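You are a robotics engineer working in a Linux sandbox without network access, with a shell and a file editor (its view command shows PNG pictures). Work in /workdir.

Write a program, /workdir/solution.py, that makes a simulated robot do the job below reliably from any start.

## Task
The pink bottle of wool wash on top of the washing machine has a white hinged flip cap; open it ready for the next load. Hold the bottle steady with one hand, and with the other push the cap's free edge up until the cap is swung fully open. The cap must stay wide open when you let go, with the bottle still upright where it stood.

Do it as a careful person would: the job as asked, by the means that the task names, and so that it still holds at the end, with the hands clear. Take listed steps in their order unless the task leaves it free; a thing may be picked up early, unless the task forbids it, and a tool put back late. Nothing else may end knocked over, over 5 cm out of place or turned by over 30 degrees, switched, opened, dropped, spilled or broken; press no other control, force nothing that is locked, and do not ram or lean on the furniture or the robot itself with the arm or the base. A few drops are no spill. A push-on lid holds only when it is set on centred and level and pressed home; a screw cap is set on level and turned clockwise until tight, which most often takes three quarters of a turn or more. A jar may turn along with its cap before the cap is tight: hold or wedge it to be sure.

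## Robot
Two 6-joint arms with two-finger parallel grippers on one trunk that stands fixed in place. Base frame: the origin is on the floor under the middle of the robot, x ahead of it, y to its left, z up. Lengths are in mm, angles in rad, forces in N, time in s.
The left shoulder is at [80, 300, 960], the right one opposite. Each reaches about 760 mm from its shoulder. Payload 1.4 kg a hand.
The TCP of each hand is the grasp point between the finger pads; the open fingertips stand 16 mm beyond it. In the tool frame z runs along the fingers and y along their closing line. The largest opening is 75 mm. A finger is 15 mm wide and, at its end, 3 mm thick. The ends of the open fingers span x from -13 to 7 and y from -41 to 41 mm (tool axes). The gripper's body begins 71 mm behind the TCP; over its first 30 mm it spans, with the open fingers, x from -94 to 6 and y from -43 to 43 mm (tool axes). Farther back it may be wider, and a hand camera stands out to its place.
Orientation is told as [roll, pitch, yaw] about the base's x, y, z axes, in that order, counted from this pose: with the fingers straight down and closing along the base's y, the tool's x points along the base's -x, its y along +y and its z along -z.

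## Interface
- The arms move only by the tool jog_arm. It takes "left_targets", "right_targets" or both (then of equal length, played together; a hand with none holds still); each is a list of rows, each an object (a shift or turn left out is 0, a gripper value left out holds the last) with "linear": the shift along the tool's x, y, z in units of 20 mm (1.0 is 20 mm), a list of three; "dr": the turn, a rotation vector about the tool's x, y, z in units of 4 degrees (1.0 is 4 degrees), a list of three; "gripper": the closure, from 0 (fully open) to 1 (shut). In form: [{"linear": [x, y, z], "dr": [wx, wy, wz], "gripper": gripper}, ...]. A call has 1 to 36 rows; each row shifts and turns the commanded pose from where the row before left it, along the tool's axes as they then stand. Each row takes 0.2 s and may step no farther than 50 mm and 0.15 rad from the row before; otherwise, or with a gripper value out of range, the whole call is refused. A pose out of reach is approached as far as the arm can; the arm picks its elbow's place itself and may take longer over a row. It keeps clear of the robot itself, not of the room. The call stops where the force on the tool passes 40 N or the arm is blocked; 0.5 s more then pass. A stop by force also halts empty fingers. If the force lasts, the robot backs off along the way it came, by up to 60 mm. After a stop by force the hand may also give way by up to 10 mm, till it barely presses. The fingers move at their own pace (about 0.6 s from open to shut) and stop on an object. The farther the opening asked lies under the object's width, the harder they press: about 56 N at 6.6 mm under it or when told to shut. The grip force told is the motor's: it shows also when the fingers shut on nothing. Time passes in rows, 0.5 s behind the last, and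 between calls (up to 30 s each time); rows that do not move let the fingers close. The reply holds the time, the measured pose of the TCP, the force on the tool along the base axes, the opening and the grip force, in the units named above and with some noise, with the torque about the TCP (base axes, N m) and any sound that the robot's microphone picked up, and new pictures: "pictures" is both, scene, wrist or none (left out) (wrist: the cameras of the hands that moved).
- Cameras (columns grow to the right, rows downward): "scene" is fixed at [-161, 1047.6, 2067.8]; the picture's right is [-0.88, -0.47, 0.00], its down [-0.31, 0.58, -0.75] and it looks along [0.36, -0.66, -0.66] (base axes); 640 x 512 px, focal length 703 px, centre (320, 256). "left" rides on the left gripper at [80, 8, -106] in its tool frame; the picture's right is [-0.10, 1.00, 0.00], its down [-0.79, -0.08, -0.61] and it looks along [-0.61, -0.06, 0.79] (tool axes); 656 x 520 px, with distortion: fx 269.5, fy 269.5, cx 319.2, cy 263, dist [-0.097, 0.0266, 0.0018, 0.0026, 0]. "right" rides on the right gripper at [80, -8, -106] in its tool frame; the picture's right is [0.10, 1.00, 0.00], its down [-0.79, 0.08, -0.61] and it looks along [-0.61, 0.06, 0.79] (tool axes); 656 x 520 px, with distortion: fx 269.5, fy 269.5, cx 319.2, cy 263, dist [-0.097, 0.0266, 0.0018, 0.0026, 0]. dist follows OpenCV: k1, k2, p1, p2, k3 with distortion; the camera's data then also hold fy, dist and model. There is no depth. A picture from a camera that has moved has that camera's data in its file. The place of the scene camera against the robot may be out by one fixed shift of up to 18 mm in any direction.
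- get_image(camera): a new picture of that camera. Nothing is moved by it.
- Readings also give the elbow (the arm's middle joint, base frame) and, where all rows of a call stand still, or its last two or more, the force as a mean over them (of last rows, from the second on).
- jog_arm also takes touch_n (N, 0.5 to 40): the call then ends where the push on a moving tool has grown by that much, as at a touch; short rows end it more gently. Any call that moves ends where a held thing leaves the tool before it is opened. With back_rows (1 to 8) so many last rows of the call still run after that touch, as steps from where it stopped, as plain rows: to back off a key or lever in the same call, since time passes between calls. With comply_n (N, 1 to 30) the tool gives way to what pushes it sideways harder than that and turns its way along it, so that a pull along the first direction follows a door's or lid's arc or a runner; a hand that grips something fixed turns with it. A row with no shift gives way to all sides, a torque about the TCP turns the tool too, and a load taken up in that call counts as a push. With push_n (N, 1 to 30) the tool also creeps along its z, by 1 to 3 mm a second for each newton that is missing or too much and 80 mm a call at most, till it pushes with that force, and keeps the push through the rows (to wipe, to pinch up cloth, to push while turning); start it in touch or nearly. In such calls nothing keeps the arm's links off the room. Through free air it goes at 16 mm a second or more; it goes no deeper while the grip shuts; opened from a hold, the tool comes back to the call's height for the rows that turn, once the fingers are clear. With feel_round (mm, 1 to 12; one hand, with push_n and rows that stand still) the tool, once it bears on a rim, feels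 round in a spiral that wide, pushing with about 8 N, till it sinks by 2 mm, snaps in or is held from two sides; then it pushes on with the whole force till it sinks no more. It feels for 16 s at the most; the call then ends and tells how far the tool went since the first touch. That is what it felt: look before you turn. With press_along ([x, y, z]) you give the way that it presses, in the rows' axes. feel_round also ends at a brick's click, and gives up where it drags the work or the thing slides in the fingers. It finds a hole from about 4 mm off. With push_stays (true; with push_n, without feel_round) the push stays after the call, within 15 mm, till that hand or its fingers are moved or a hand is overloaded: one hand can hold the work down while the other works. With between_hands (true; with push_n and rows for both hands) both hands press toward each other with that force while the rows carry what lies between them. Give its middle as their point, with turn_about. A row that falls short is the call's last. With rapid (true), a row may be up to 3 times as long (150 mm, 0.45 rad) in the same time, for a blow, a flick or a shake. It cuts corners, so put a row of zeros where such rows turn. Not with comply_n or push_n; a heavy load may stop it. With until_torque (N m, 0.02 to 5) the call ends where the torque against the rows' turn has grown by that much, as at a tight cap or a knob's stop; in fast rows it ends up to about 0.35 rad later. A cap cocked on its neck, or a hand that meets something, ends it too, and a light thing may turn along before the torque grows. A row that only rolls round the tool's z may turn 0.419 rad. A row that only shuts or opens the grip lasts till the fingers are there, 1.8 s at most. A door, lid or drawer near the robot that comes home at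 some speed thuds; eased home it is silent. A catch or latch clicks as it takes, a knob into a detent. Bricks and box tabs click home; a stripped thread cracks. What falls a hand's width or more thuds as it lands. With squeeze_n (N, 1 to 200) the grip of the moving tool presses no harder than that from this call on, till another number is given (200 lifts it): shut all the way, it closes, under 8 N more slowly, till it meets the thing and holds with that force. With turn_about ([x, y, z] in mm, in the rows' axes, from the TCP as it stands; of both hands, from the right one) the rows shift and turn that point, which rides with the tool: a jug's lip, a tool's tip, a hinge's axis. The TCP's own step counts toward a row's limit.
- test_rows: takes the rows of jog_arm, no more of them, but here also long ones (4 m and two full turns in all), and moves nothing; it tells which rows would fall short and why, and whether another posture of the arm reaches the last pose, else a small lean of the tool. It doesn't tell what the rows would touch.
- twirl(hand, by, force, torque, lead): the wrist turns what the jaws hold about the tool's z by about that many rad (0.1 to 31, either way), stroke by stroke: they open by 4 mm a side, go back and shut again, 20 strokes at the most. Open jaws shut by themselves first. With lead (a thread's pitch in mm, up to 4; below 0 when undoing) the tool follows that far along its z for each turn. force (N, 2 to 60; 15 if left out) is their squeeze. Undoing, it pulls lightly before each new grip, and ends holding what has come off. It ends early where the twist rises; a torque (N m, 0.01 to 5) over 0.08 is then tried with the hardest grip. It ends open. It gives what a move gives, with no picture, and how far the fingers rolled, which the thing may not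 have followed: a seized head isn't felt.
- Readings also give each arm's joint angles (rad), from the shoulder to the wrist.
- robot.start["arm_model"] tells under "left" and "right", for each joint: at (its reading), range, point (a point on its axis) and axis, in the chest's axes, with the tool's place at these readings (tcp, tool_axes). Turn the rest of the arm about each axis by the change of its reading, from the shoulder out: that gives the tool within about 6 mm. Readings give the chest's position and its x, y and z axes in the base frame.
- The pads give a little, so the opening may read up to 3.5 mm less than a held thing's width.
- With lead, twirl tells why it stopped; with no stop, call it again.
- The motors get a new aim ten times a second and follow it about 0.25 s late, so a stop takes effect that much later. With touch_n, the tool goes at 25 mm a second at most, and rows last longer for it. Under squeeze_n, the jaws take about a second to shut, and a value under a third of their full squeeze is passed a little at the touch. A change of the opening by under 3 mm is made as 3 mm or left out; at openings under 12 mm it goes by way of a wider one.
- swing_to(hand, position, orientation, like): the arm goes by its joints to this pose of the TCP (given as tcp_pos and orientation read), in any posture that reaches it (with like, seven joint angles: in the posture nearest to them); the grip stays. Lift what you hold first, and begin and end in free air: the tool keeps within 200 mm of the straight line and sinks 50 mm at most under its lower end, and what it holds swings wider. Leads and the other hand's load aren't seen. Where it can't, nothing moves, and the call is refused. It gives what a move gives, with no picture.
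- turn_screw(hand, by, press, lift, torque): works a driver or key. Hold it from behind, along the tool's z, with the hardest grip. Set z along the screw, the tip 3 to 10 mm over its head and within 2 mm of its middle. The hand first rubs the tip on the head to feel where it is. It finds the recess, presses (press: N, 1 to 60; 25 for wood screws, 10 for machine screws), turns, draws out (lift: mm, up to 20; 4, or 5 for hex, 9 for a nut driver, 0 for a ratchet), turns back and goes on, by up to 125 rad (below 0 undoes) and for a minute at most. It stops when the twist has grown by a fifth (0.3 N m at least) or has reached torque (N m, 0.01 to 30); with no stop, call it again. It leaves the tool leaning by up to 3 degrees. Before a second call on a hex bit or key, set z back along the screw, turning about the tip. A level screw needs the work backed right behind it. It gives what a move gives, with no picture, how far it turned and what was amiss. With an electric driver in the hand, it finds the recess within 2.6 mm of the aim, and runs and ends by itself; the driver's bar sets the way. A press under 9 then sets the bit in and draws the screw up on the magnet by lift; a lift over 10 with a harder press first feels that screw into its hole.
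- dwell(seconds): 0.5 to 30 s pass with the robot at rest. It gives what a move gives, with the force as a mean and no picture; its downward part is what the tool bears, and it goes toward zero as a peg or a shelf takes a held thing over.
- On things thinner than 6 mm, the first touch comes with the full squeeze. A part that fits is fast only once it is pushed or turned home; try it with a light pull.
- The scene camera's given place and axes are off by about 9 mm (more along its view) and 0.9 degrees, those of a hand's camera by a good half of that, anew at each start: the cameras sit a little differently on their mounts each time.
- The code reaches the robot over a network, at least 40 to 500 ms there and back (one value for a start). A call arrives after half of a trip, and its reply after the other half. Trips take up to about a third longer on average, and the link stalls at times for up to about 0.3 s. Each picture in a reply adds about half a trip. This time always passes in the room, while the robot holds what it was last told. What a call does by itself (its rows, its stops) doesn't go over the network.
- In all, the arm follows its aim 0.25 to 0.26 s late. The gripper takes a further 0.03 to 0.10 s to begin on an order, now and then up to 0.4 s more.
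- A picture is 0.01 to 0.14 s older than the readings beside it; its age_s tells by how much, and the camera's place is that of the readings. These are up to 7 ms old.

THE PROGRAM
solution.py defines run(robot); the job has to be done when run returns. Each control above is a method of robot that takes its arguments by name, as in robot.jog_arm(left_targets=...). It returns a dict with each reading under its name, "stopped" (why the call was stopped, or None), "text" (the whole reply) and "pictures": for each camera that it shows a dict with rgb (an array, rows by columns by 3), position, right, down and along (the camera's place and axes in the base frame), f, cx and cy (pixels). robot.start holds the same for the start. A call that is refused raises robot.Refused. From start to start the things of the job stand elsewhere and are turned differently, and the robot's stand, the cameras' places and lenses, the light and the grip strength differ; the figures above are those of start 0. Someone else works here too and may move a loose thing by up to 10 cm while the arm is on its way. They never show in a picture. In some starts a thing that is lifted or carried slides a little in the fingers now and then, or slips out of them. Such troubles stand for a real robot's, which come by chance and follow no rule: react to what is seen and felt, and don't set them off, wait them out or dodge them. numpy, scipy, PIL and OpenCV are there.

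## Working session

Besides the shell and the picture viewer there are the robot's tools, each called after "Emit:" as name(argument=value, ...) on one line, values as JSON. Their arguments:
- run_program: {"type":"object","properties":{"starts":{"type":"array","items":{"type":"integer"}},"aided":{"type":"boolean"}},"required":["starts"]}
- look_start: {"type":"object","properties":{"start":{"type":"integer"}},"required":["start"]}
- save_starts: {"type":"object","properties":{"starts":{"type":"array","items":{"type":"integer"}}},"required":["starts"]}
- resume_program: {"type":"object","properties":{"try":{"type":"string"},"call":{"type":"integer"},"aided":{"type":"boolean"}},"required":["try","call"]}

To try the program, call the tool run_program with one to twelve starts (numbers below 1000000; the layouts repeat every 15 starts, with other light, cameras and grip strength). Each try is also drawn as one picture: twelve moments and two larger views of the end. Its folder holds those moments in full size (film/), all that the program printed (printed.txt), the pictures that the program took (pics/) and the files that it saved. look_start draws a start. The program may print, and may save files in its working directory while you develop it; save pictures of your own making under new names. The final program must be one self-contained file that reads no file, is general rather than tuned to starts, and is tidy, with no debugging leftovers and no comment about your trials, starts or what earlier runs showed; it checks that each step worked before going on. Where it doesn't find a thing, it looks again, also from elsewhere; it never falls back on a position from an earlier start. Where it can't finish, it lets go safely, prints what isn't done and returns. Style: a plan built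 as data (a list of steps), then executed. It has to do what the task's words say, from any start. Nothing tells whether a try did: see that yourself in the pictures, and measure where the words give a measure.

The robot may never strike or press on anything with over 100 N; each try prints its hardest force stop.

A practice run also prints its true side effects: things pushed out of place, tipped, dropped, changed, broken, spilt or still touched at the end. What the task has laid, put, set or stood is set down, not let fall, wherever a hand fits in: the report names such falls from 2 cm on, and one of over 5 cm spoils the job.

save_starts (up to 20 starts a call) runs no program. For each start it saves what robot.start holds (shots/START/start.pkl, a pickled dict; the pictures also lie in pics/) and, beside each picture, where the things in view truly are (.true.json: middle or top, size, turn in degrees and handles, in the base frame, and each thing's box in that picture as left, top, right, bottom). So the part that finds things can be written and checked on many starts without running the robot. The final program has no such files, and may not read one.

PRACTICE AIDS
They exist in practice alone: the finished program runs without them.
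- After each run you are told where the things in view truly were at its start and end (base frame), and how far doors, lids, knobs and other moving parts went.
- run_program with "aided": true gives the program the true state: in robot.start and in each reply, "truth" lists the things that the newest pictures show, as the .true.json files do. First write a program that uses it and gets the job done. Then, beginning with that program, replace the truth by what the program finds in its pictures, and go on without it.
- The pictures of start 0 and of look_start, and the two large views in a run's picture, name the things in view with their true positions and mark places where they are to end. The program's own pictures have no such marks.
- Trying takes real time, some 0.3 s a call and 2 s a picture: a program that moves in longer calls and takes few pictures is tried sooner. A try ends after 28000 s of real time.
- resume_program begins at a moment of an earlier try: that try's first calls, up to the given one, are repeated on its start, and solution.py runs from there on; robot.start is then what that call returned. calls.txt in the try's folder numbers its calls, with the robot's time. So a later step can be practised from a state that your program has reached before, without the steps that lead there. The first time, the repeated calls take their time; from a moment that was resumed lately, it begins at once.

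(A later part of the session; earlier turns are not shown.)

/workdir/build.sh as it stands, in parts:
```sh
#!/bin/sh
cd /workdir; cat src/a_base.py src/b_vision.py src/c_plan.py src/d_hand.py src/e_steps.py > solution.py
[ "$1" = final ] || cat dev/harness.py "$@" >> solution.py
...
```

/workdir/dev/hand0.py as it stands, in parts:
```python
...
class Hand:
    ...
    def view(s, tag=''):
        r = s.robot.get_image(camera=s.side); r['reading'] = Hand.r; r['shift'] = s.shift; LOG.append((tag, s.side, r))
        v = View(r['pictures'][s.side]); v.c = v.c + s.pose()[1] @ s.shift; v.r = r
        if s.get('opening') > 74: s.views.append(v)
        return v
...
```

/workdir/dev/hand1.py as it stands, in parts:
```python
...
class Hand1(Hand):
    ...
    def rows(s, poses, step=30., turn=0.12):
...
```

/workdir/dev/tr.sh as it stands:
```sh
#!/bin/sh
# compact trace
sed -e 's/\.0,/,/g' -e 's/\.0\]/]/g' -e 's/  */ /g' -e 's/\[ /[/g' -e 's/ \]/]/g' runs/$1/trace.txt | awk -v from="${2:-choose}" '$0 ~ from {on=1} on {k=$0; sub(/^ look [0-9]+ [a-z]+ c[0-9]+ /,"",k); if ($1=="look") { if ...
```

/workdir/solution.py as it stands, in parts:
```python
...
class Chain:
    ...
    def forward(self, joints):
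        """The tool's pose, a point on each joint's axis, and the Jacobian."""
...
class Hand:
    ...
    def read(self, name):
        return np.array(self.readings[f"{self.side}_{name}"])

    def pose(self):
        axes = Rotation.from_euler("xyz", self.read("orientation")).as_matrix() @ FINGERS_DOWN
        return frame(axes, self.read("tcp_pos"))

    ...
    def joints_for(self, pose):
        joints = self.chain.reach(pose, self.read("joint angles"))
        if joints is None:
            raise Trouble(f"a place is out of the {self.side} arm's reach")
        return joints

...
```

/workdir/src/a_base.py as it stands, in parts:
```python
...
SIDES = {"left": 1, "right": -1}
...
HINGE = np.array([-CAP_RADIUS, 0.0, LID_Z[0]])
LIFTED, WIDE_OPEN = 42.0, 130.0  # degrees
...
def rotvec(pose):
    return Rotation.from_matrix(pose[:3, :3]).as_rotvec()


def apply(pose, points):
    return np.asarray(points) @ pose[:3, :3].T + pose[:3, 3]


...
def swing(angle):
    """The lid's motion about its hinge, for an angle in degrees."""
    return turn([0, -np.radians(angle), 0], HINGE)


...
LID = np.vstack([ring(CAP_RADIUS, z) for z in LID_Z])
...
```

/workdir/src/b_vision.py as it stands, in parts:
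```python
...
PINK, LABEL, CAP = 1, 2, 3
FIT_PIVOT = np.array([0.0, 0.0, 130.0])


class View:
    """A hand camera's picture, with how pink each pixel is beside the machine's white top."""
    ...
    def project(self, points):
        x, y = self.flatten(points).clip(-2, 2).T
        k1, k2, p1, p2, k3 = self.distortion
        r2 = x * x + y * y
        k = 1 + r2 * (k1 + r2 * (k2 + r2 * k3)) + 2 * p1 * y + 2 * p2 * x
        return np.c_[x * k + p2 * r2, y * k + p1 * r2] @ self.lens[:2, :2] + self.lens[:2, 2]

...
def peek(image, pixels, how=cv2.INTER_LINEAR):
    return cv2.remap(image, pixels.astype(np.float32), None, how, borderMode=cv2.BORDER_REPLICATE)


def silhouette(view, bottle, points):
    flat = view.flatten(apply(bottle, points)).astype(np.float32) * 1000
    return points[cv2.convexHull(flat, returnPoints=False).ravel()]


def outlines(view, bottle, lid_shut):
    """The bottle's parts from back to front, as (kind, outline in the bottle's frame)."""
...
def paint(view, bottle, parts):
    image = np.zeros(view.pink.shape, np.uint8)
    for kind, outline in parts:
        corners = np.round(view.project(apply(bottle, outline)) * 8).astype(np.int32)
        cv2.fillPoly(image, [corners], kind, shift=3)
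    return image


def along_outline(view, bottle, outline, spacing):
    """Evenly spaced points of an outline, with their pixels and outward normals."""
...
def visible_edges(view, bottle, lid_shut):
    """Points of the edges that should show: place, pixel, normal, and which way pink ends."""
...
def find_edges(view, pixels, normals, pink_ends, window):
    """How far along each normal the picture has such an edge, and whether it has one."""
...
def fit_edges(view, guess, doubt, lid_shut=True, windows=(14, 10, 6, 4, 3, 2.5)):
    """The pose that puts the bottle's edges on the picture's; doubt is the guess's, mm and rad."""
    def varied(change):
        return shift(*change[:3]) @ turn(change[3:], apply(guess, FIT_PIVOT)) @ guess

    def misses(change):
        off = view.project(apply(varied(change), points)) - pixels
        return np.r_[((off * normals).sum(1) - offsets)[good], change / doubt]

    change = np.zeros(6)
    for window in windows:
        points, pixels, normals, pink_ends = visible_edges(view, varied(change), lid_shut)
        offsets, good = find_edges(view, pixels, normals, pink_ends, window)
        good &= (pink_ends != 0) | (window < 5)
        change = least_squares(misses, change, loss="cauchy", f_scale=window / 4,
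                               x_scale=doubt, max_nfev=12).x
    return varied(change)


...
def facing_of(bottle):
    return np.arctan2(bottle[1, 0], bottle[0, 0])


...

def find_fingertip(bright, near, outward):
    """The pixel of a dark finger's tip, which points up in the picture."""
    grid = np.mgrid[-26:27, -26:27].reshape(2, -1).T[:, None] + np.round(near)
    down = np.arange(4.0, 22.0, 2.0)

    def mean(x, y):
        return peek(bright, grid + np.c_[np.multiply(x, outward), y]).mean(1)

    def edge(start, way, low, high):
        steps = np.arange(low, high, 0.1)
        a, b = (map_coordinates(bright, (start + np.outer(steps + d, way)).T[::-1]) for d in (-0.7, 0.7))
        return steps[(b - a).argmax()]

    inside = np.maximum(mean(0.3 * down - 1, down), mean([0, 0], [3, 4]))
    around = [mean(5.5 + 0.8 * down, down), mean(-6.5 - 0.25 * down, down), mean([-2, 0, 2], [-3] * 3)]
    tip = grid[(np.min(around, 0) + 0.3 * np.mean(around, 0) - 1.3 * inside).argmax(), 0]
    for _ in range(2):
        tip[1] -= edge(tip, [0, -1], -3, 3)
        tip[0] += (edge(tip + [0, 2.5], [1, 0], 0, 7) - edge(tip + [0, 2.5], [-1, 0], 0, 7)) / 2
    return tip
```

View /workdir/runs/028_start3/film.png

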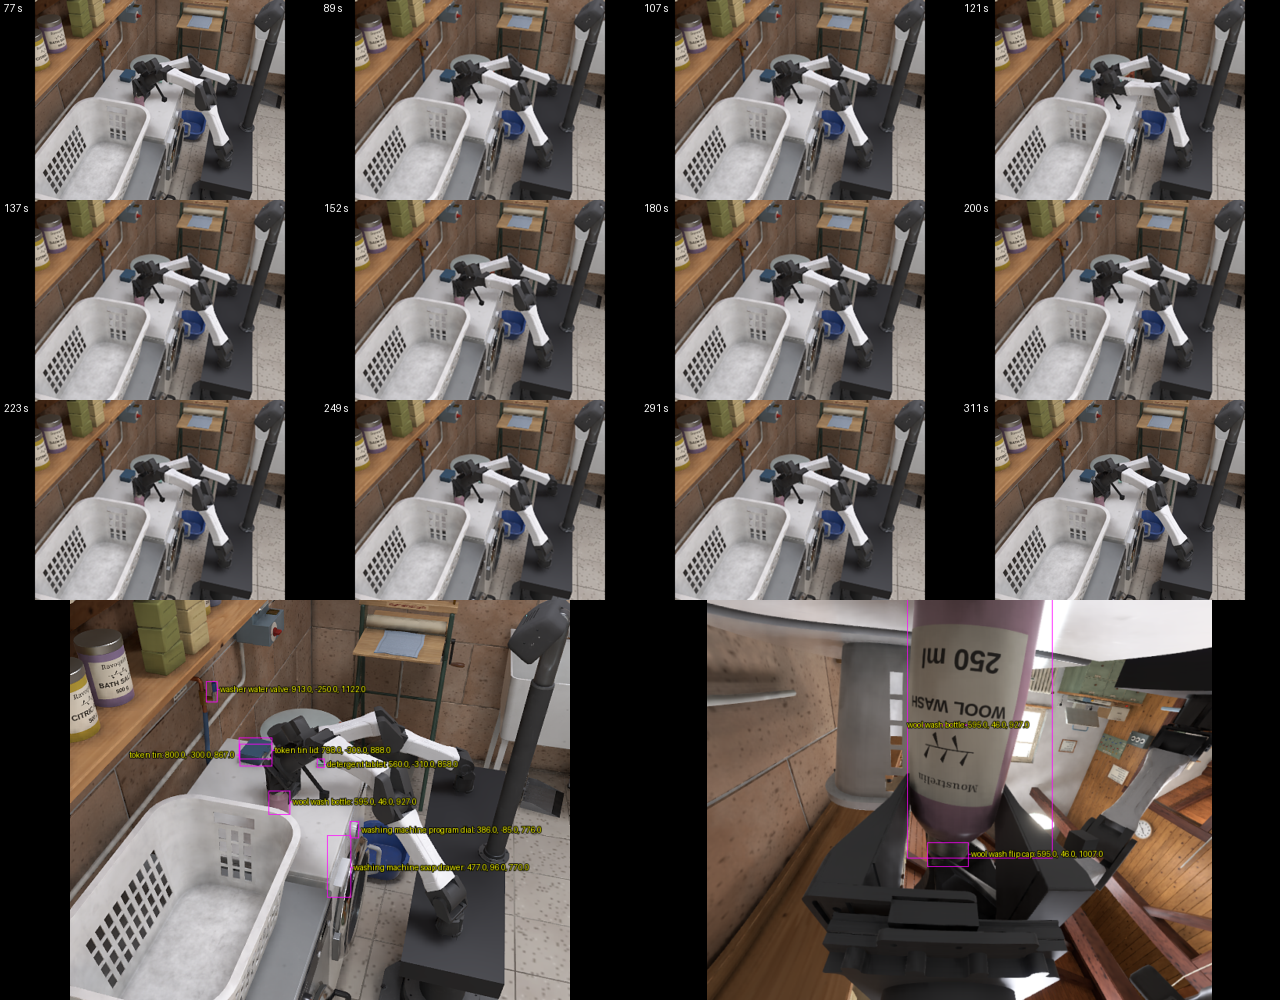

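```bash
cd /workdir && for s in 0 7 12 5; do dev/tr.sh 026_start$s "let go" | head -5 | cut -c1-100; done; cat > dev/t_lag.py <<'EOF'
import sys,pickle,runpy,os,numpy as np,io,contextlib
run=os.path.abspath('runs/'+sys.argv[1]); os.chdir('/tmp')
G=runpy.run_path(run+'/solution.py')
np.set_printoptions(suppress=True,linewidth=200,formatter={'float':lambda x:f'{x:4.1f}'})
calls=pickle.load(open(run+'/calls.pkl','rb')); log=pickle.load(open(run+'/log.pkl','rb'))
class Replay:
    start=pickle.load(open(run+'/start.pkl','rb')); Refused=KeyError
    def get_image(s,**k): return log.pop(0)[2]
    def __getattr__(s,n): return lambda **k: calls.pop(0)[2]
H=G['Hand']; f0=H.jog; D=lambda q:np.delete(np.degrees(q),2); OUT=[]
def jog(s,rows,**k):
    f0(s,rows,**k)
    if s.side==sys.argv[2]:
        q=s.joints_for(s.pose()); J=s.chain.forward(q)[2]; tau=J.T@np.r_[s.read('ft_force'),1000*s.read('wrist_torque')]
        OUT.append(f"{len(OUT)} {'G' if 'gripper' in rows[0] else ' '} {(s.aim-s.pose())[:3,3]} lag {D(s.joints_for(s.aim)-q)} fromF {D(-tau*G['JOINT_GIVE'])}")
H.jog=jog
try:
    with contextlib.redirect_stdout(io.StringIO()): G['_run'](G['Recorder'](Replay()))
except Exception as e: print(e)
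print('\n'.join(OUT[slice(*map(int,sys.argv[3:]))]))
EOF
python dev/t_lag.py 027_start3 left 30 80 2
```

```text
let go of the bottle call 112
 holder moved [0.5 -1.3 6.7] [0.1 0.7 0.1] 74.6
take the holding hand away call 114
 settle left t144 [0.6 1.1 -3.1] [-0.1 0.3 -0.3]
 look 31 left c116 ([607, -131, 927], -113, 0) 130.0
let go of the bottle call 103
 holder moved [0.6 1.5 2.7] [-0.3 0.4 -0.5] 75.1
take the holding hand away call 105
 settle left t121 [0.1 1.5 -2.6] [0.2 0.6 -0.1]
 look 32 left c108 ([491, -84, 927], -179, 0) 130.0
let go of the bottle call 96
 holder moved [0.1 0.6 7.] [-0.8 0.6 0.4] 75.1
take the holding hand away call 98
 settle right t143 [-0.5 0.2 -1.2] [-0. 0.1 0.]
 look 30 right c101 ([515, 134, 927], -71, 0) 130.0
let go of the bottle call 92
 holder moved [2.7 0.4 6.7] [-0.9 -0. -0.3] 74.9
take the holding hand away call 94
 settle left t135 [-1.4 -0.5 -2.9] [0.1 -0.1 -0.1]
 look 31 left c97 ([499, -101, 927], 143, 0) -0.0
a place is out of the left arm's reach
30   [ 0.6 -0.1  1.4] lag [ 0.1  0.3 -0.9  0.6  0.3 -0.0] fromF [-0.2 -0.2 -0.4 -1.2  0.7  0.0]
32   [ 0.1  0.1  0.0] lag [-0.0  0.0 -0.0  0.0 -0.0 -0.0] fromF [ 0.0 -0.0 -0.1 -0.6 -0.7 -0.1]
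34   [ 0.2  0.3  2.4] lag [-0.7 -0.5  0.6 -0.7 -1.8  2.1] fromF [-0.8  1.0  1.5  4.0 -0.4  1.6]
36   [ 0.1 -0.9  2.8] lag [-0.2 -0.4  0.6 -1.0 -0.6  1.4] fromF [-0.5  1.2  2.3  5.9  0.0  0.6]
38   [ 1.5  4.2 -3.4] lag [ 0.5  0.9 -1.0  0.9  2.7 -2.4] fromF [ 0.4 -0.8 -1.5 -5.5  0.9 -2.1]
```

```bash
cd /workdir && cat > dev/t_lag.py <<'EOF'
import sys,pickle,runpy,os,numpy as np,types
run=os.path.abspath('runs/'+sys.argv[1]); os.chdir('/tmp')
G=runpy.run_path(run+'/solution.py')
np.set_printoptions(suppress=True,linewidth=200,formatter={'float':lambda x:f'{x:4.1f}'})
calls=pickle.load(open(run+'/calls.pkl','rb')); R=types.SimpleNamespace(start=pickle.load(open(run+'/start.pkl','rb')))
job=G['restore'](R) if 'restore' in G else G['Job'](R); s=job.hands[sys.argv[2]]; D=lambda q:np.delete(np.degrees(q),2); OUT=[]
for n,k,r in calls:
    s.readings.update(r); rows=k.get(s.side+'_targets',[])
    for row in rows: s.aim=s.aim@G['shift'](*np.multiply(row.get('linear',[0]*3),20))@G['turn'](np.radians(np.multiply(row.get('dr',[0]*3),4)))
    if r['stopped']: s.aim=s.pose()
    if rows:
        q=s.joints_for(s.pose()); J=s.chain.forward(q)[2]; tau=J.T@np.r_[s.read('ft_force'),1000*s.read('wrist_torque')]
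        OUT.append(f"{len(OUT)} {'G' if 'gripper' in rows[0] else ' '} {(s.aim-s.pose())[:3,3]} lag {D(s.joints_for(s.aim)-q)} fromF {D(-tau*G['JOINT_GIVE'])}")
print('\n'.join(OUT[slice(*map(int,sys.argv[3:]))]))
EOF
python dev/t_lag.py 027_start3 left 36 80 2
```

```text
Traceback (most recent call last):
  File "/workdir/dev/t_lag.py", line 12, in <module>
    q=s.joints_for(s.pose()); J=s.chain.forward(q)[2]; tau=J.T@np.r_[s.read('ft_force'),1000*s.read('wrist_torque')]
  File "/workdir/runs/027_start3/solution.py", line 615, in joints_for
    raise Trouble(f"a place is out of the {self.side} arm's reach")
<run_path>.Trouble: a place is out of the left arm's reach
```

```bash
cd /workdir && python - <<'EOF'
import pickle,numpy as np
c=pickle.load(open('runs/027_start3/calls.pkl','rb'))
for i,(n,k,r) in enumerate(c):
    if 33<i<50 or i%6==0: print(i,np.degrees(r['left_joint angles']).round(1),r['left_orientation'],r['left_tcp_pos'])
EOF
```

```text
0 [27.5 33.6  0.  59.1 39.5 98.9  8.1] [-0.004, -0.845, -0.267] [567.1, 58.3, 1035.6]
6 [27.3 45.1  0.  43.9 45.8 99.4  9.1] [0.0, -0.803, -0.25] [593.7, 47.1, 1011.7]
12 [27.4 41.3  0.  51.3 40.8 98.7  8.1] [-0.001, -0.826, -0.269] [589.0, 47.6, 1011.9]
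18 [24.8 29.6  0.  77.2 15.8 93.2 12.1] [-0.267, -0.979, -0.047] [588.2, 56.3, 1010.4]
24 [27.1 38.3  0.  54.6 40.4 98.3  8.1] [-0.005, -0.824, -0.266] [580.9, 54.4, 1018.1]
30 [26.4 39.8  0.  53.7 39.2 96.2  6. ] [-0.005, -0.829, -0.307] [588.6, 52.3, 1012.5]
34 [25.4 33.9  0.  66.8 27.  93.3  7. ] [-0.103, -0.911, -0.242] [587.9, 53.2, 1011.5]
35 [24.4 31.4  0.  72.3 21.4 90.7  8.5] [-0.196, -0.944, -0.171] [587.5, 55.3, 1011.3]
36 [23.4 29.2  0.  77.8 15.1 87.8 11.6] [-0.344, -0.972, -0.044] [587.4, 55.9, 1012.4]
37 [25.8 39.4  0.  54.  39.2 93.6  7.4] [-0.078, -0.826, -0.26] [586.9, 50.4, 1014.1]
38 [26.7 43.3  0.  46.  45.7 95.8  7. ] [-0.023, -0.792, -0.292] [587.3, 47.4, 1015.0]
39 [27.6 50.9  0.  30.4 56.5 97.7  6.8] [0.027, -0.747, -0.321] [587.9, 43.8, 1016.5]
40 [28.1 57.6  0.  16.1 65.1 98.9  6.5] [0.056, -0.73, -0.339] [587.1, 42.8, 1018.6]
41 [26.4 38.   0.  56.4 36.3 95.8  6.4] [-0.028, -0.864, -0.29] [589.0, 50.7, 1019.5]
42 [26.4 38.   0.  57.2 36.4 95.8  6.4] [-0.025, -0.85, -0.293] [587.0, 51.6, 1013.6]
43 [26.4 35.9  0.  59.2 36.6 95.8  6.4] [-0.024, -0.848, -0.293] [579.8, 55.2, 1019.8]
44 [26.7 38.9  0.  56.8 36.9 97.3  7.3] [-0.012, -0.834, -0.278] [587.0, 52.5, 1006.3]
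45 [26.8 40.2  0.  54.7 38.3 97.4  7.1] [-0.004, -0.825, -0.284] [589.0, 51.0, 1004.6]
46 [26.8 40.2  0.  54.7 38.2 97.4  7.1] [-0.004, -0.825, -0.284] [589.3, 51.0, 1004.6]
47 [26.8 40.2  0.  54.7 38.2 97.8  7.1] [0.003, -0.827, -0.286] [589.6, 51.9, 1004.9]
48 [26.8 40.2  0.  54.7 38.2 97.8  7.1] [0.003, -0.827, -0.286] [589.6, 51.8, 1004.9]
49 [26.8 40.2  0.  54.7 38.2 97.8  7.1] [0.003, -0.827, -0.286] [589.6, 51.8, 1004.9]
54 [27.2 40.1  0.  55.2 37.5 99.   8.7] [-0.009, -0.834, -0.251] [589.5, 49.5, 1004.4]
60 [27.5 40.5  0.  54.5 38.1 99.4  8.4] [0.005, -0.831, -0.266] [588.8, 47.8, 1003.6]
66 [ 28.2  41.2   0.   53.5  38.8 103.2  12.4] [-0.004, -0.836, -0.174] [590.3, 48.5, 1002.9]
72 [ 28.4  41.8   0.   53.1  38.8 103.6  12.2] [0.007, -0.835, -0.183] [591.2, 47.2, 1000.7]
```

```bash
cd /workdir && cat > dev/lib.py <<'EOF'
import sys,pickle,glob,time
for f in 'a_base b_vision c_plan d_hand e_steps'.split(): exec(open(f'/workdir/src/{f}.py').read())
np.set_printoptions(suppress=True,precision=1,linewidth=200)
def load(run): return pickle.load(open(f'/workdir/runs/{run}/log.pkl','rb'))
def view_of(e): return View(e[2]['pictures'][e[1]],e[2]['eye_error'])
def truth(e):
    t={o['name']:o for o in e[2].get('truth',[])}; return t.get('wool wash bottle'),(t.get('wool wash flip cap') or {}).get('now')
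def tile(ims,n,path='/workdir/dev/v.png'):
    ims=list(ims)
    while len(ims)%n: ims.append(ims[0]*0)
    cv2.imwrite(path,np.vstack([np.hstack(ims[i:i+n]) for i in range(0,len(ims),n)]))
def crop(e,c,h,size=450):
    k=size/2/h; M=np.array([[k,0,size/2-k*c[0]],[0,k,size/2-k*c[1]]])
    im=cv2.warpAffine(e[2]['pictures'][e[1]]['rgb'][:,:,::-1].copy(),M,(size,size),flags=cv2.INTER_CUBIC)
    return (255*(im/255.)**0.75).astype(np.uint8),lambda p:np.asarray(p)@M[:,:2]+M[:,2]
def dots(im,ps,col,r=1):
    for p in ps: cv2.circle(im,tuple(np.int32(np.round(p*8))),int(r*8),col,-1,16,3)
EOF
cat > dev/t_ov.py <<'EOF'
exec(open('/workdir/dev/lib.py').read())
L=load(sys.argv[1]); ims=[]
for i in map(int,sys.argv[2:]):
    e=L[i]; v=view_of(e); B=e[2]['seen']; im,T=crop(e,(320,160),165,600)
    pts,px,n,pe=visible_edges(v,B,True); off,good=find_edges(v,px,n,pe,4)
    dots(im,T(px),(0,255,0)); dots(im,T(px+n*off[:,None])[good],(0,0,255)); cv2.putText(im,f'{i} yaw {np.degrees(facing_of(B)):.1f}',(5,20),0,.6,(0,255,255),2); ims.append(im)
tile(ims,3)
EOF
python dev/t_ov.py 028_start3 30 32 33
```

```text
(no output)
```

View /workdir/dev/v.png

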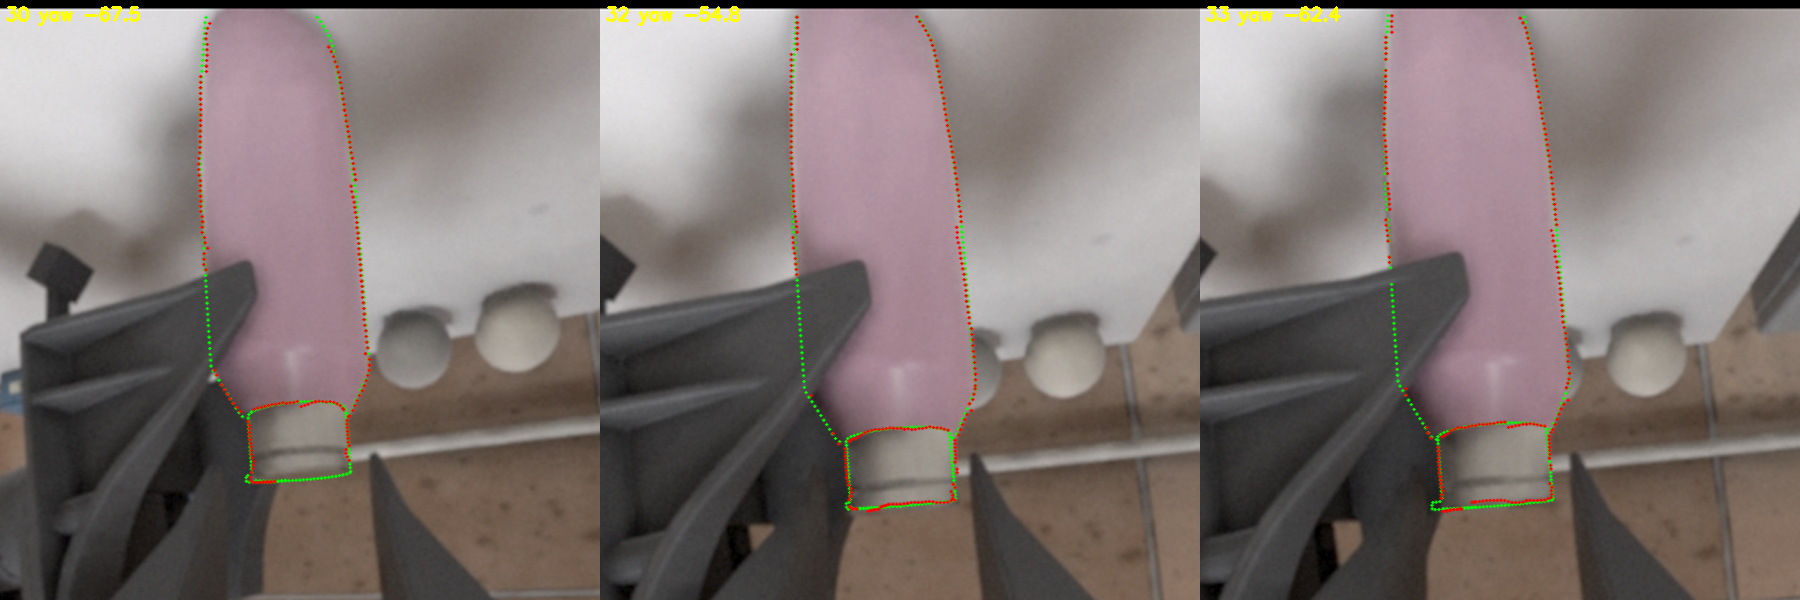

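```bash
cd /workdir && python - <<'EOF'
p='src/b_vision.py'; s=open(p).read()
s=s.replace('''        off = view.project(apply(varied(change), points)) - pixels
        return np.r_[((off * normals).sum(1) - offsets)[good], change / doubt]
''','''        off = view.project(apply(varied(change), points)) - pixels
        off, scale = ((off * normals).sum(1) - offsets)[good], window / 4
        return np.r_[np.sign(off) * scale * np.sqrt(np.log1p((off / scale) ** 2)), change / doubt]
''')
s=s.replace('''        change = least_squares(misses, change, loss="cauchy", f_scale=window / 4,
                               x_scale=doubt, max_nfev=12).x
''','''        change = least_squares(misses, change, x_scale=doubt, max_nfev=12).x
''')
open(p,'w').write(s)
EOF
cat > dev/t_yaw.py <<'EOF'
exec(open('/workdir/dev/lib.py').read())
for run in sorted(glob.glob('runs/'+sys.argv[1])):
    L=load(run[5:])
    for side in SIDES:
        s=''
        for i,e in enumerate(L):
            b,lid=truth(e)
            if e[1]!=side or 'seen' not in e[2] or not b or (lid or 0)>3: continue
            v=view_of(e); ty=np.radians(b['yaw']-90); w=lambda B:np.degrees((facing_of(B)-ty+np.pi)%(2*np.pi)-np.pi)
            if not s: s=f"{run[5:]} {side} survey {w(e[2]['guess']):.1f} |"
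            s+=f" {e[2]['station'][:3]} {w(e[2]['seen']):.1f}/{w(fit_edges(v,e[2]['seen'],(30,30,20,.05,.05,.1),windows=(4,3,2.5,2.5))):.1f}"
        print(s)
EOF
python dev/t_yaw.py '026*'
```

```text
026_start0 left survey -2.2 | abo -0.9/-0.9 bef -0.7/-0.7 bes -0.6/-0.5 wor -0.8/-0.8 wor -0.4/-0.4
026_start0 right survey -1.2 | abo -1.6/-1.5 bef -0.8/-0.8 bes -0.7/-0.7 bes -1.0/-1.0 wor -0.3/-0.2 wor -0.3/-0.3
026_start12 left survey -1.8 | abo -0.8/-0.8 bef -0.6/-0.6 bes -0.7/-0.8 bes -0.0/-0.0 wor -0.1/-0.1 wor 0.1/0.1
026_start12 right survey -4.1 | abo -3.1/-3.1 bef -2.8/-2.8 bes -2.1/-2.1 wor -2.1/-2.2
026_start3 left survey 1.2 | abo 2.1/2.3 bef 2.0/2.2 bes -6.7/-7.0 bes -6.1/-5.9 wor -3.1/-1.6 wor -2.3/-1.4
026_start3 right survey 1.7 | abo 1.4/1.4 bef 1.6/1.6 bes 2.0/2.1 wor 2.4/2.5 wor 2.6/2.5
026_start5 left survey -3.6 | abo -3.6/-3.6 bef -2.4/-2.4 bes -2.9/-2.9 wor -3.4/-3.4 wor -3.1/-3.1
026_start5 right survey -0.0 | abo 0.8/1.0 bef 0.9/1.0 bes 0.9/1.1 bes 0.5/0.8 wor 0.6/0.5 wor 0.9/0.8 wor 6.6/1.7 bef 6.1/3.4
026_start7 left survey -0.5 | abo -0.6/-0.5 bef -1.1/-1.0 bes 2.2/2.1 wor 3.5/3.5 wor 3.3/3.3 wor 3.2/3.1
026_start7 right survey -1.2 | abo -0.8/-0.7 bef -2.1/-2.2 bes -3.0/-3.2 bes -3.6/-3.3 wor -3.2/-3.0 wor -3.0/-2.9
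```

```bash
cd /workdir && cat > dev/t_tilt.py <<'EOF'
exec(open('/workdir/dev/lib.py').read())
for run in sorted(sum((glob.glob('runs/'+a) for a in sys.argv[1:]),[])):
    L=load(run[5:])
    for side in SIDES:
        s=run[5:]+' '+side; ref=None
        for i,e in enumerate(L):
            b,lid=truth(e)
            if e[1]!=side or e[2]['station']!='work' or not b: continue
            v=view_of(e)
            if ref is None or ('seen' in e[2] and (lid or 0)<1 and i<18): ref=B=fit_edges(v,e[2]['guess'],(6,6,4,.03,.03,.002),False); continue
            B=fit_edges(v,B,(6,6,4,.03,.03,.002),False)
            s+=f" | {i} t{b['tilt']} {np.degrees(rotvec(inv(ref)@B))[:2]}"
        print(s[:330])
EOF
python dev/t_tilt.py '026*' '020*'
```

```text
020_start7 left
020_start7 right | 17 t17 [  1.1 -16.5] | 18 t17 [  0.7 -16.8] | 19 t17 [  0.7 -16.8] | 20 t17 [  0.4 -17. ] | 21 t17 [  0.6 -17. ] | 22 t17 [  0.6 -16.9] | 23 t17 [  0.6 -16.9] | 24 t17 [  0.4 -17.1] | 25 t17 [  0.3 -17.1]
020_start9 left
020_start9 right | 16 t6 [-2.  -5.3] | 17 t6 [-1.8 -5.2] | 18 t6 [ 0.6 -4.9] | 19 t6 [ 1.7 -4.8] | 20 t6 [ 1.2 -4.3] | 21 t6 [ 1.6 -4.3] | 22 t6 [ 1.2 -3.9] | 23 t6 [ 1.1 -4. ] | 24 t6 [ 0.9 -4.1] | 25 t6 [-0.9 -4.7] | 26 t6 [-1.4 -4.7]
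026_start0 left | 17 t0 [-0.4 -1.3] | 23 t0 [-1.4 -1.7] | 30 t0 [-1.5 -1.7]
026_start0 right | 18 t0 [-0.1 -0. ] | 19 t0 [-0.1 -0.2] | 20 t0 [1.3 0.7] | 21 t0 [3.  0.8] | 22 t0 [2.6 0.5] | 24 t0 [0.7 0.2] | 25 t0 [4.3 0.8] | 26 t0 [5.  1.3] | 27 t0 [4.4 1.6] | 28 t0 [3.4 2. ]
026_start12 left | 17 t0 [0.5 0.3] | 18 t0 [ 0.  -0.4] | 19 t0 [ 0.1 -0.2] | 20 t0 [-0.9 -0.4] | 21 t0 [-0.2  0.1] | 23 t0 [-0.4  0. ] | 24 t0 [-0.6  0.2] | 25 t0 [-2. -0.] | 26 t0 [-1.8  0.4] | 27 t0 [-1.6  0.5]
026_start12 right | 16 t0 [ 2.2 -0.6] | 22 t0 [ 0.3 -0.7] | 29 t0 [ 0.3 -0.6]
026_start3 left | 18 t0 [ 0. -0.] | 19 t0 [-0.8  0. ] | 20 t0 [-1.3  0.1]
026_start3 right | 17 t0 [-0.7 -0.4]
026_start5 left | 17 t1 [ 1.8 -1.3] | 23 t3 [ 2.2 -3.5] | 30 t3 [ 2. -3.]
026_start5 right | 18 t1 [-0.1 -0.2] | 19 t1 [ 0.4 -1.2] | 20 t3 [ 1.3 -2.4] | 21 t4 [ 1.3 -3.8] | 22 t3 [ 0.4 -3.4] | 24 t3 [ 0.7 -2.5] | 25 t3 [-0.6 -2.9] | 26 t3 [-0.7 -2.8] | 27 t3 [-0.8 -2.9] | 28 t3 [-0.4 -2.5]
026_start7 left | 18 t0 [ 0.7 -0.3] | 24 t0 [ 0.7 -0.3] | 31 t0 [ 0.7 -0.4]
026_start7 right | 19 t0 [0.3 0.1] | 20 t1 [ 0.3 -0.7] | 21 t0 [ 0.4 -0.7] | 22 t0 [ 1.2 -0. ] | 23 t0 [1.9 0.5] | 25 t0 [0.2 0.2] | 26 t0 [-0.1  0.2] | 27 t0 [-0.2  0. ] | 28 t0 [0.  0.2] | 29 t0 [0.4 0.5]
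```

```bash
cd /workdir && cat > dev/t_lidshow.py <<'EOF'
exec(open('/workdir/dev/lib.py').read())
ims=[]
for a in sys.argv[1:]:
    run,idx=a.split(':'); L=load(run)
    for i in map(int,idx.split(',')):
        e=L[i]; v=view_of(e); B=fit_edges(v,e[2].get('seen',e[2]['guess']),(6,6,4,.015,.015,.002),False); c=apply(B,[[-10,0,165]])
        im,T=crop(e,v.project(c)[0],270*45/((c[0]-v.eye)@v.axes[2]),260); lid=truth(e)[1]
        if lid is not None:
            P=B@swing(lid); dots(im,T(along_outline(v,P,silhouette(v,P,LID),5)[1]),(0,255,0),.5)
        cv2.putText(im,f"{run[9:]}:{i} {e[1][0]} {e[2]['station']} {lid}",(3,14),0,.5,(0,255,255),1); ims.append(im)
tile(ims,7)
EOF
python dev/t_lidshow.py 026_start0:22,24,27,28,29,33,34 026_start7:23,25,28,29,30,34,35 026_start12:21,23,26,27,28,32,33 026_start5:22,24,27,28,29,33,34
```

```text
(no output)
```

View /workdir/dev/v.png

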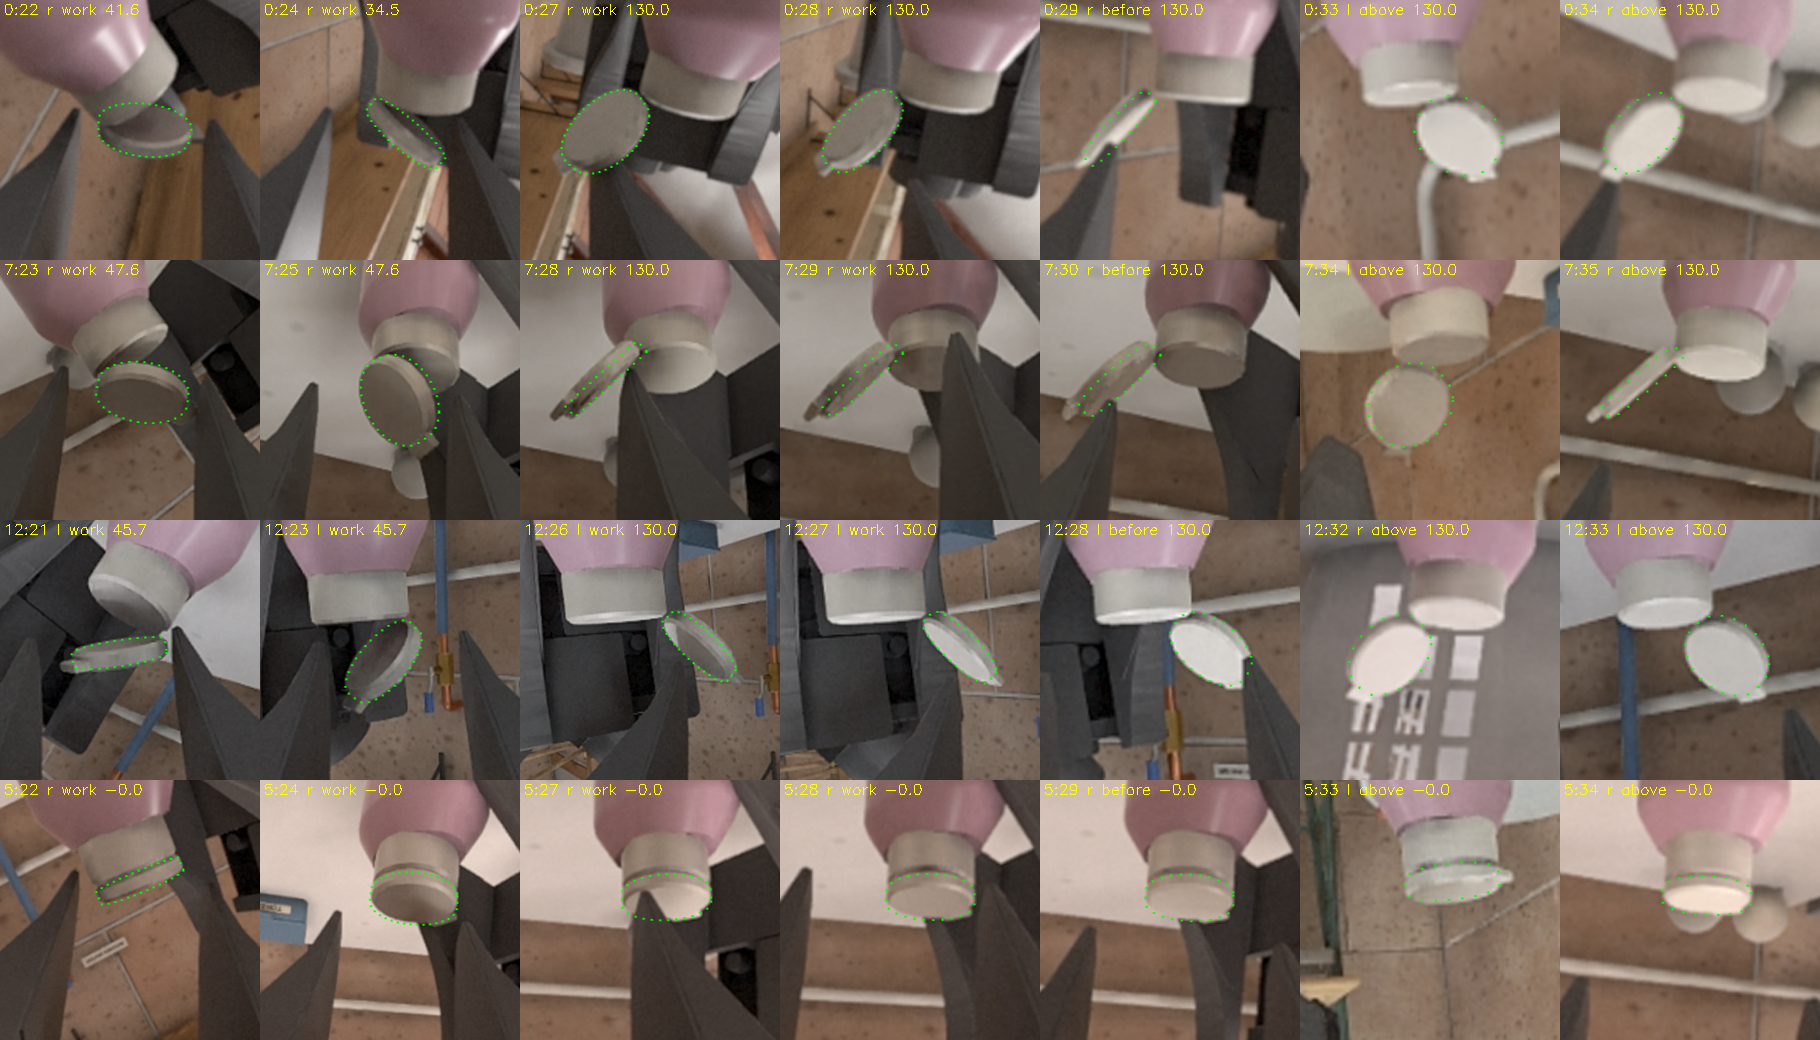

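```bash
cd /workdir && python - <<'EOF'
p='src/b_vision.py'; s=open(p).read()
s=s.replace('''def find_fingertip(''','''def lid_scores(view, bottle):
    """For each of LID_ANGLES, how much of the lid's outline lies on edges that run its way."""
    logs = np.log(view.rgb + 8)
    slopes = [cv2.Sobel(logs, -1, *order, scale=1 / 8) for order in ((1, 0), (0, 1))]
    covered = cv2.dilate(paint(view, bottle, outlines(view, bottle, False)), np.ones((5, 5)))
    nudges = np.mgrid[-2:3, -2:3].reshape(2, -1).T * 200 / norm(apply(bottle, HINGE) - view.eye)
    scores = []
    for angle in LID_ANGLES:
        lid = bottle @ swing(angle)
        _, pixels, normals = along_outline(view, lid, silhouette(view, lid, LID), 1.5)
        shows = peek(covered, pixels[:, None], cv2.INTER_NEAREST)[:, 0] == 0
        dx, dy = (peek(slope, pixels[:, None] + nudges) for slope in slopes)
        nx, ny = normals.T[..., None, None]
        sharp, askew = norm(dx * nx + dy * ny, axis=2), norm(dx * ny - dy * nx, axis=2)
        fits = np.clip((sharp - 2.5 * askew) / (sharp + 0.03), 0, 1)[shows]
        scores.append((fits.sum(0) / (len(fits) + 8)).max())
    return np.array(scores)


def find_fingertip(''')
s=s.replace("FIT_PIVOT = np.array([0.0, 0.0, 130.0])\n","FIT_PIVOT = np.array([0.0, 0.0, 130.0])\nLID_ANGLES = np.arange(0, WIDE_OPEN + 1, 2.5)\n")
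open(p,'w').write(s)
EOF
cat > dev/t_lid.py <<'EOF'
exec(open('/workdir/dev/lib.py').read())
from multiprocessing import Pool
def f(run):
    L=load(run[5:]); out=[]
    for i,e in enumerate(L):
        b,lid=truth(e)
        if lid is None or e[2]['station'] is None or b is None or b['tilt']>5: continue
        g=e[2].get('seen',e[2]['guess'])
        if apply(inv(g),e[2]['tool'][:3,3])[2]<150: continue
        v=view_of(e); B=fit_edges(v,g,(6,6,4,.015,.015,.002),False); s=lid_scores(v,B); near=abs(LID_ANGLES-lid)<9
        out.append((run[5:],i,e[2]['station'],lid,LID_ANGLES[s.argmax()],round(s[near].max(),2),round(s[abs(LID_ANGLES-lid)>15].max(),2)))
    return out
R=sum(Pool().map(f,sorted(sum((glob.glob('runs/'+a) for a in sys.argv[1:]),[]))),[])
err=np.array([r[4]-r[3] for r in R]); print(len(R),'wrong',(abs(err)>10).sum(),'sd',err[abs(err)<=10].std(),'true score pct',np.percentile([r[5]*100 for r in R],[1,10,50]),'false',np.percentile([r[6]*100 for r in R],[50,90,99]))
for r in sorted(R,key=lambda r:r[5]-r[6])[:12]: print(*r)
EOF
python dev/t_lid.py '026*' '027*'
```

```text
113 wrong 2 sd 2.311267538237187 true score pct [22.5 31.  42. ] false [18.  27.  32.9]
026_start0 19 work 0.3 97.5 0.22 0.27
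026_start12 26 work 130.0 130.0 0.36 0.35
026_start0 20 work 11.0 15.0 0.36 0.33
026_start0 18 work -0.0 0.0 0.31 0.27
026_start3 18 work -0.0 0.0 0.21 0.14
026_start12 32 above 130.0 130.0 0.35 0.27
026_start7 21 work 11.3 0.0 0.39 0.3
027_start3 8 work 0.2 0.0 0.33 0.24
026_start0 21 work 26.6 27.5 0.38 0.27
026_start12 25 work 91.9 90.0 0.41 0.3
027_start3 11 work -0.0 0.0 0.26 0.15
026_start7 20 work 0.9 2.5 0.42 0.3
```

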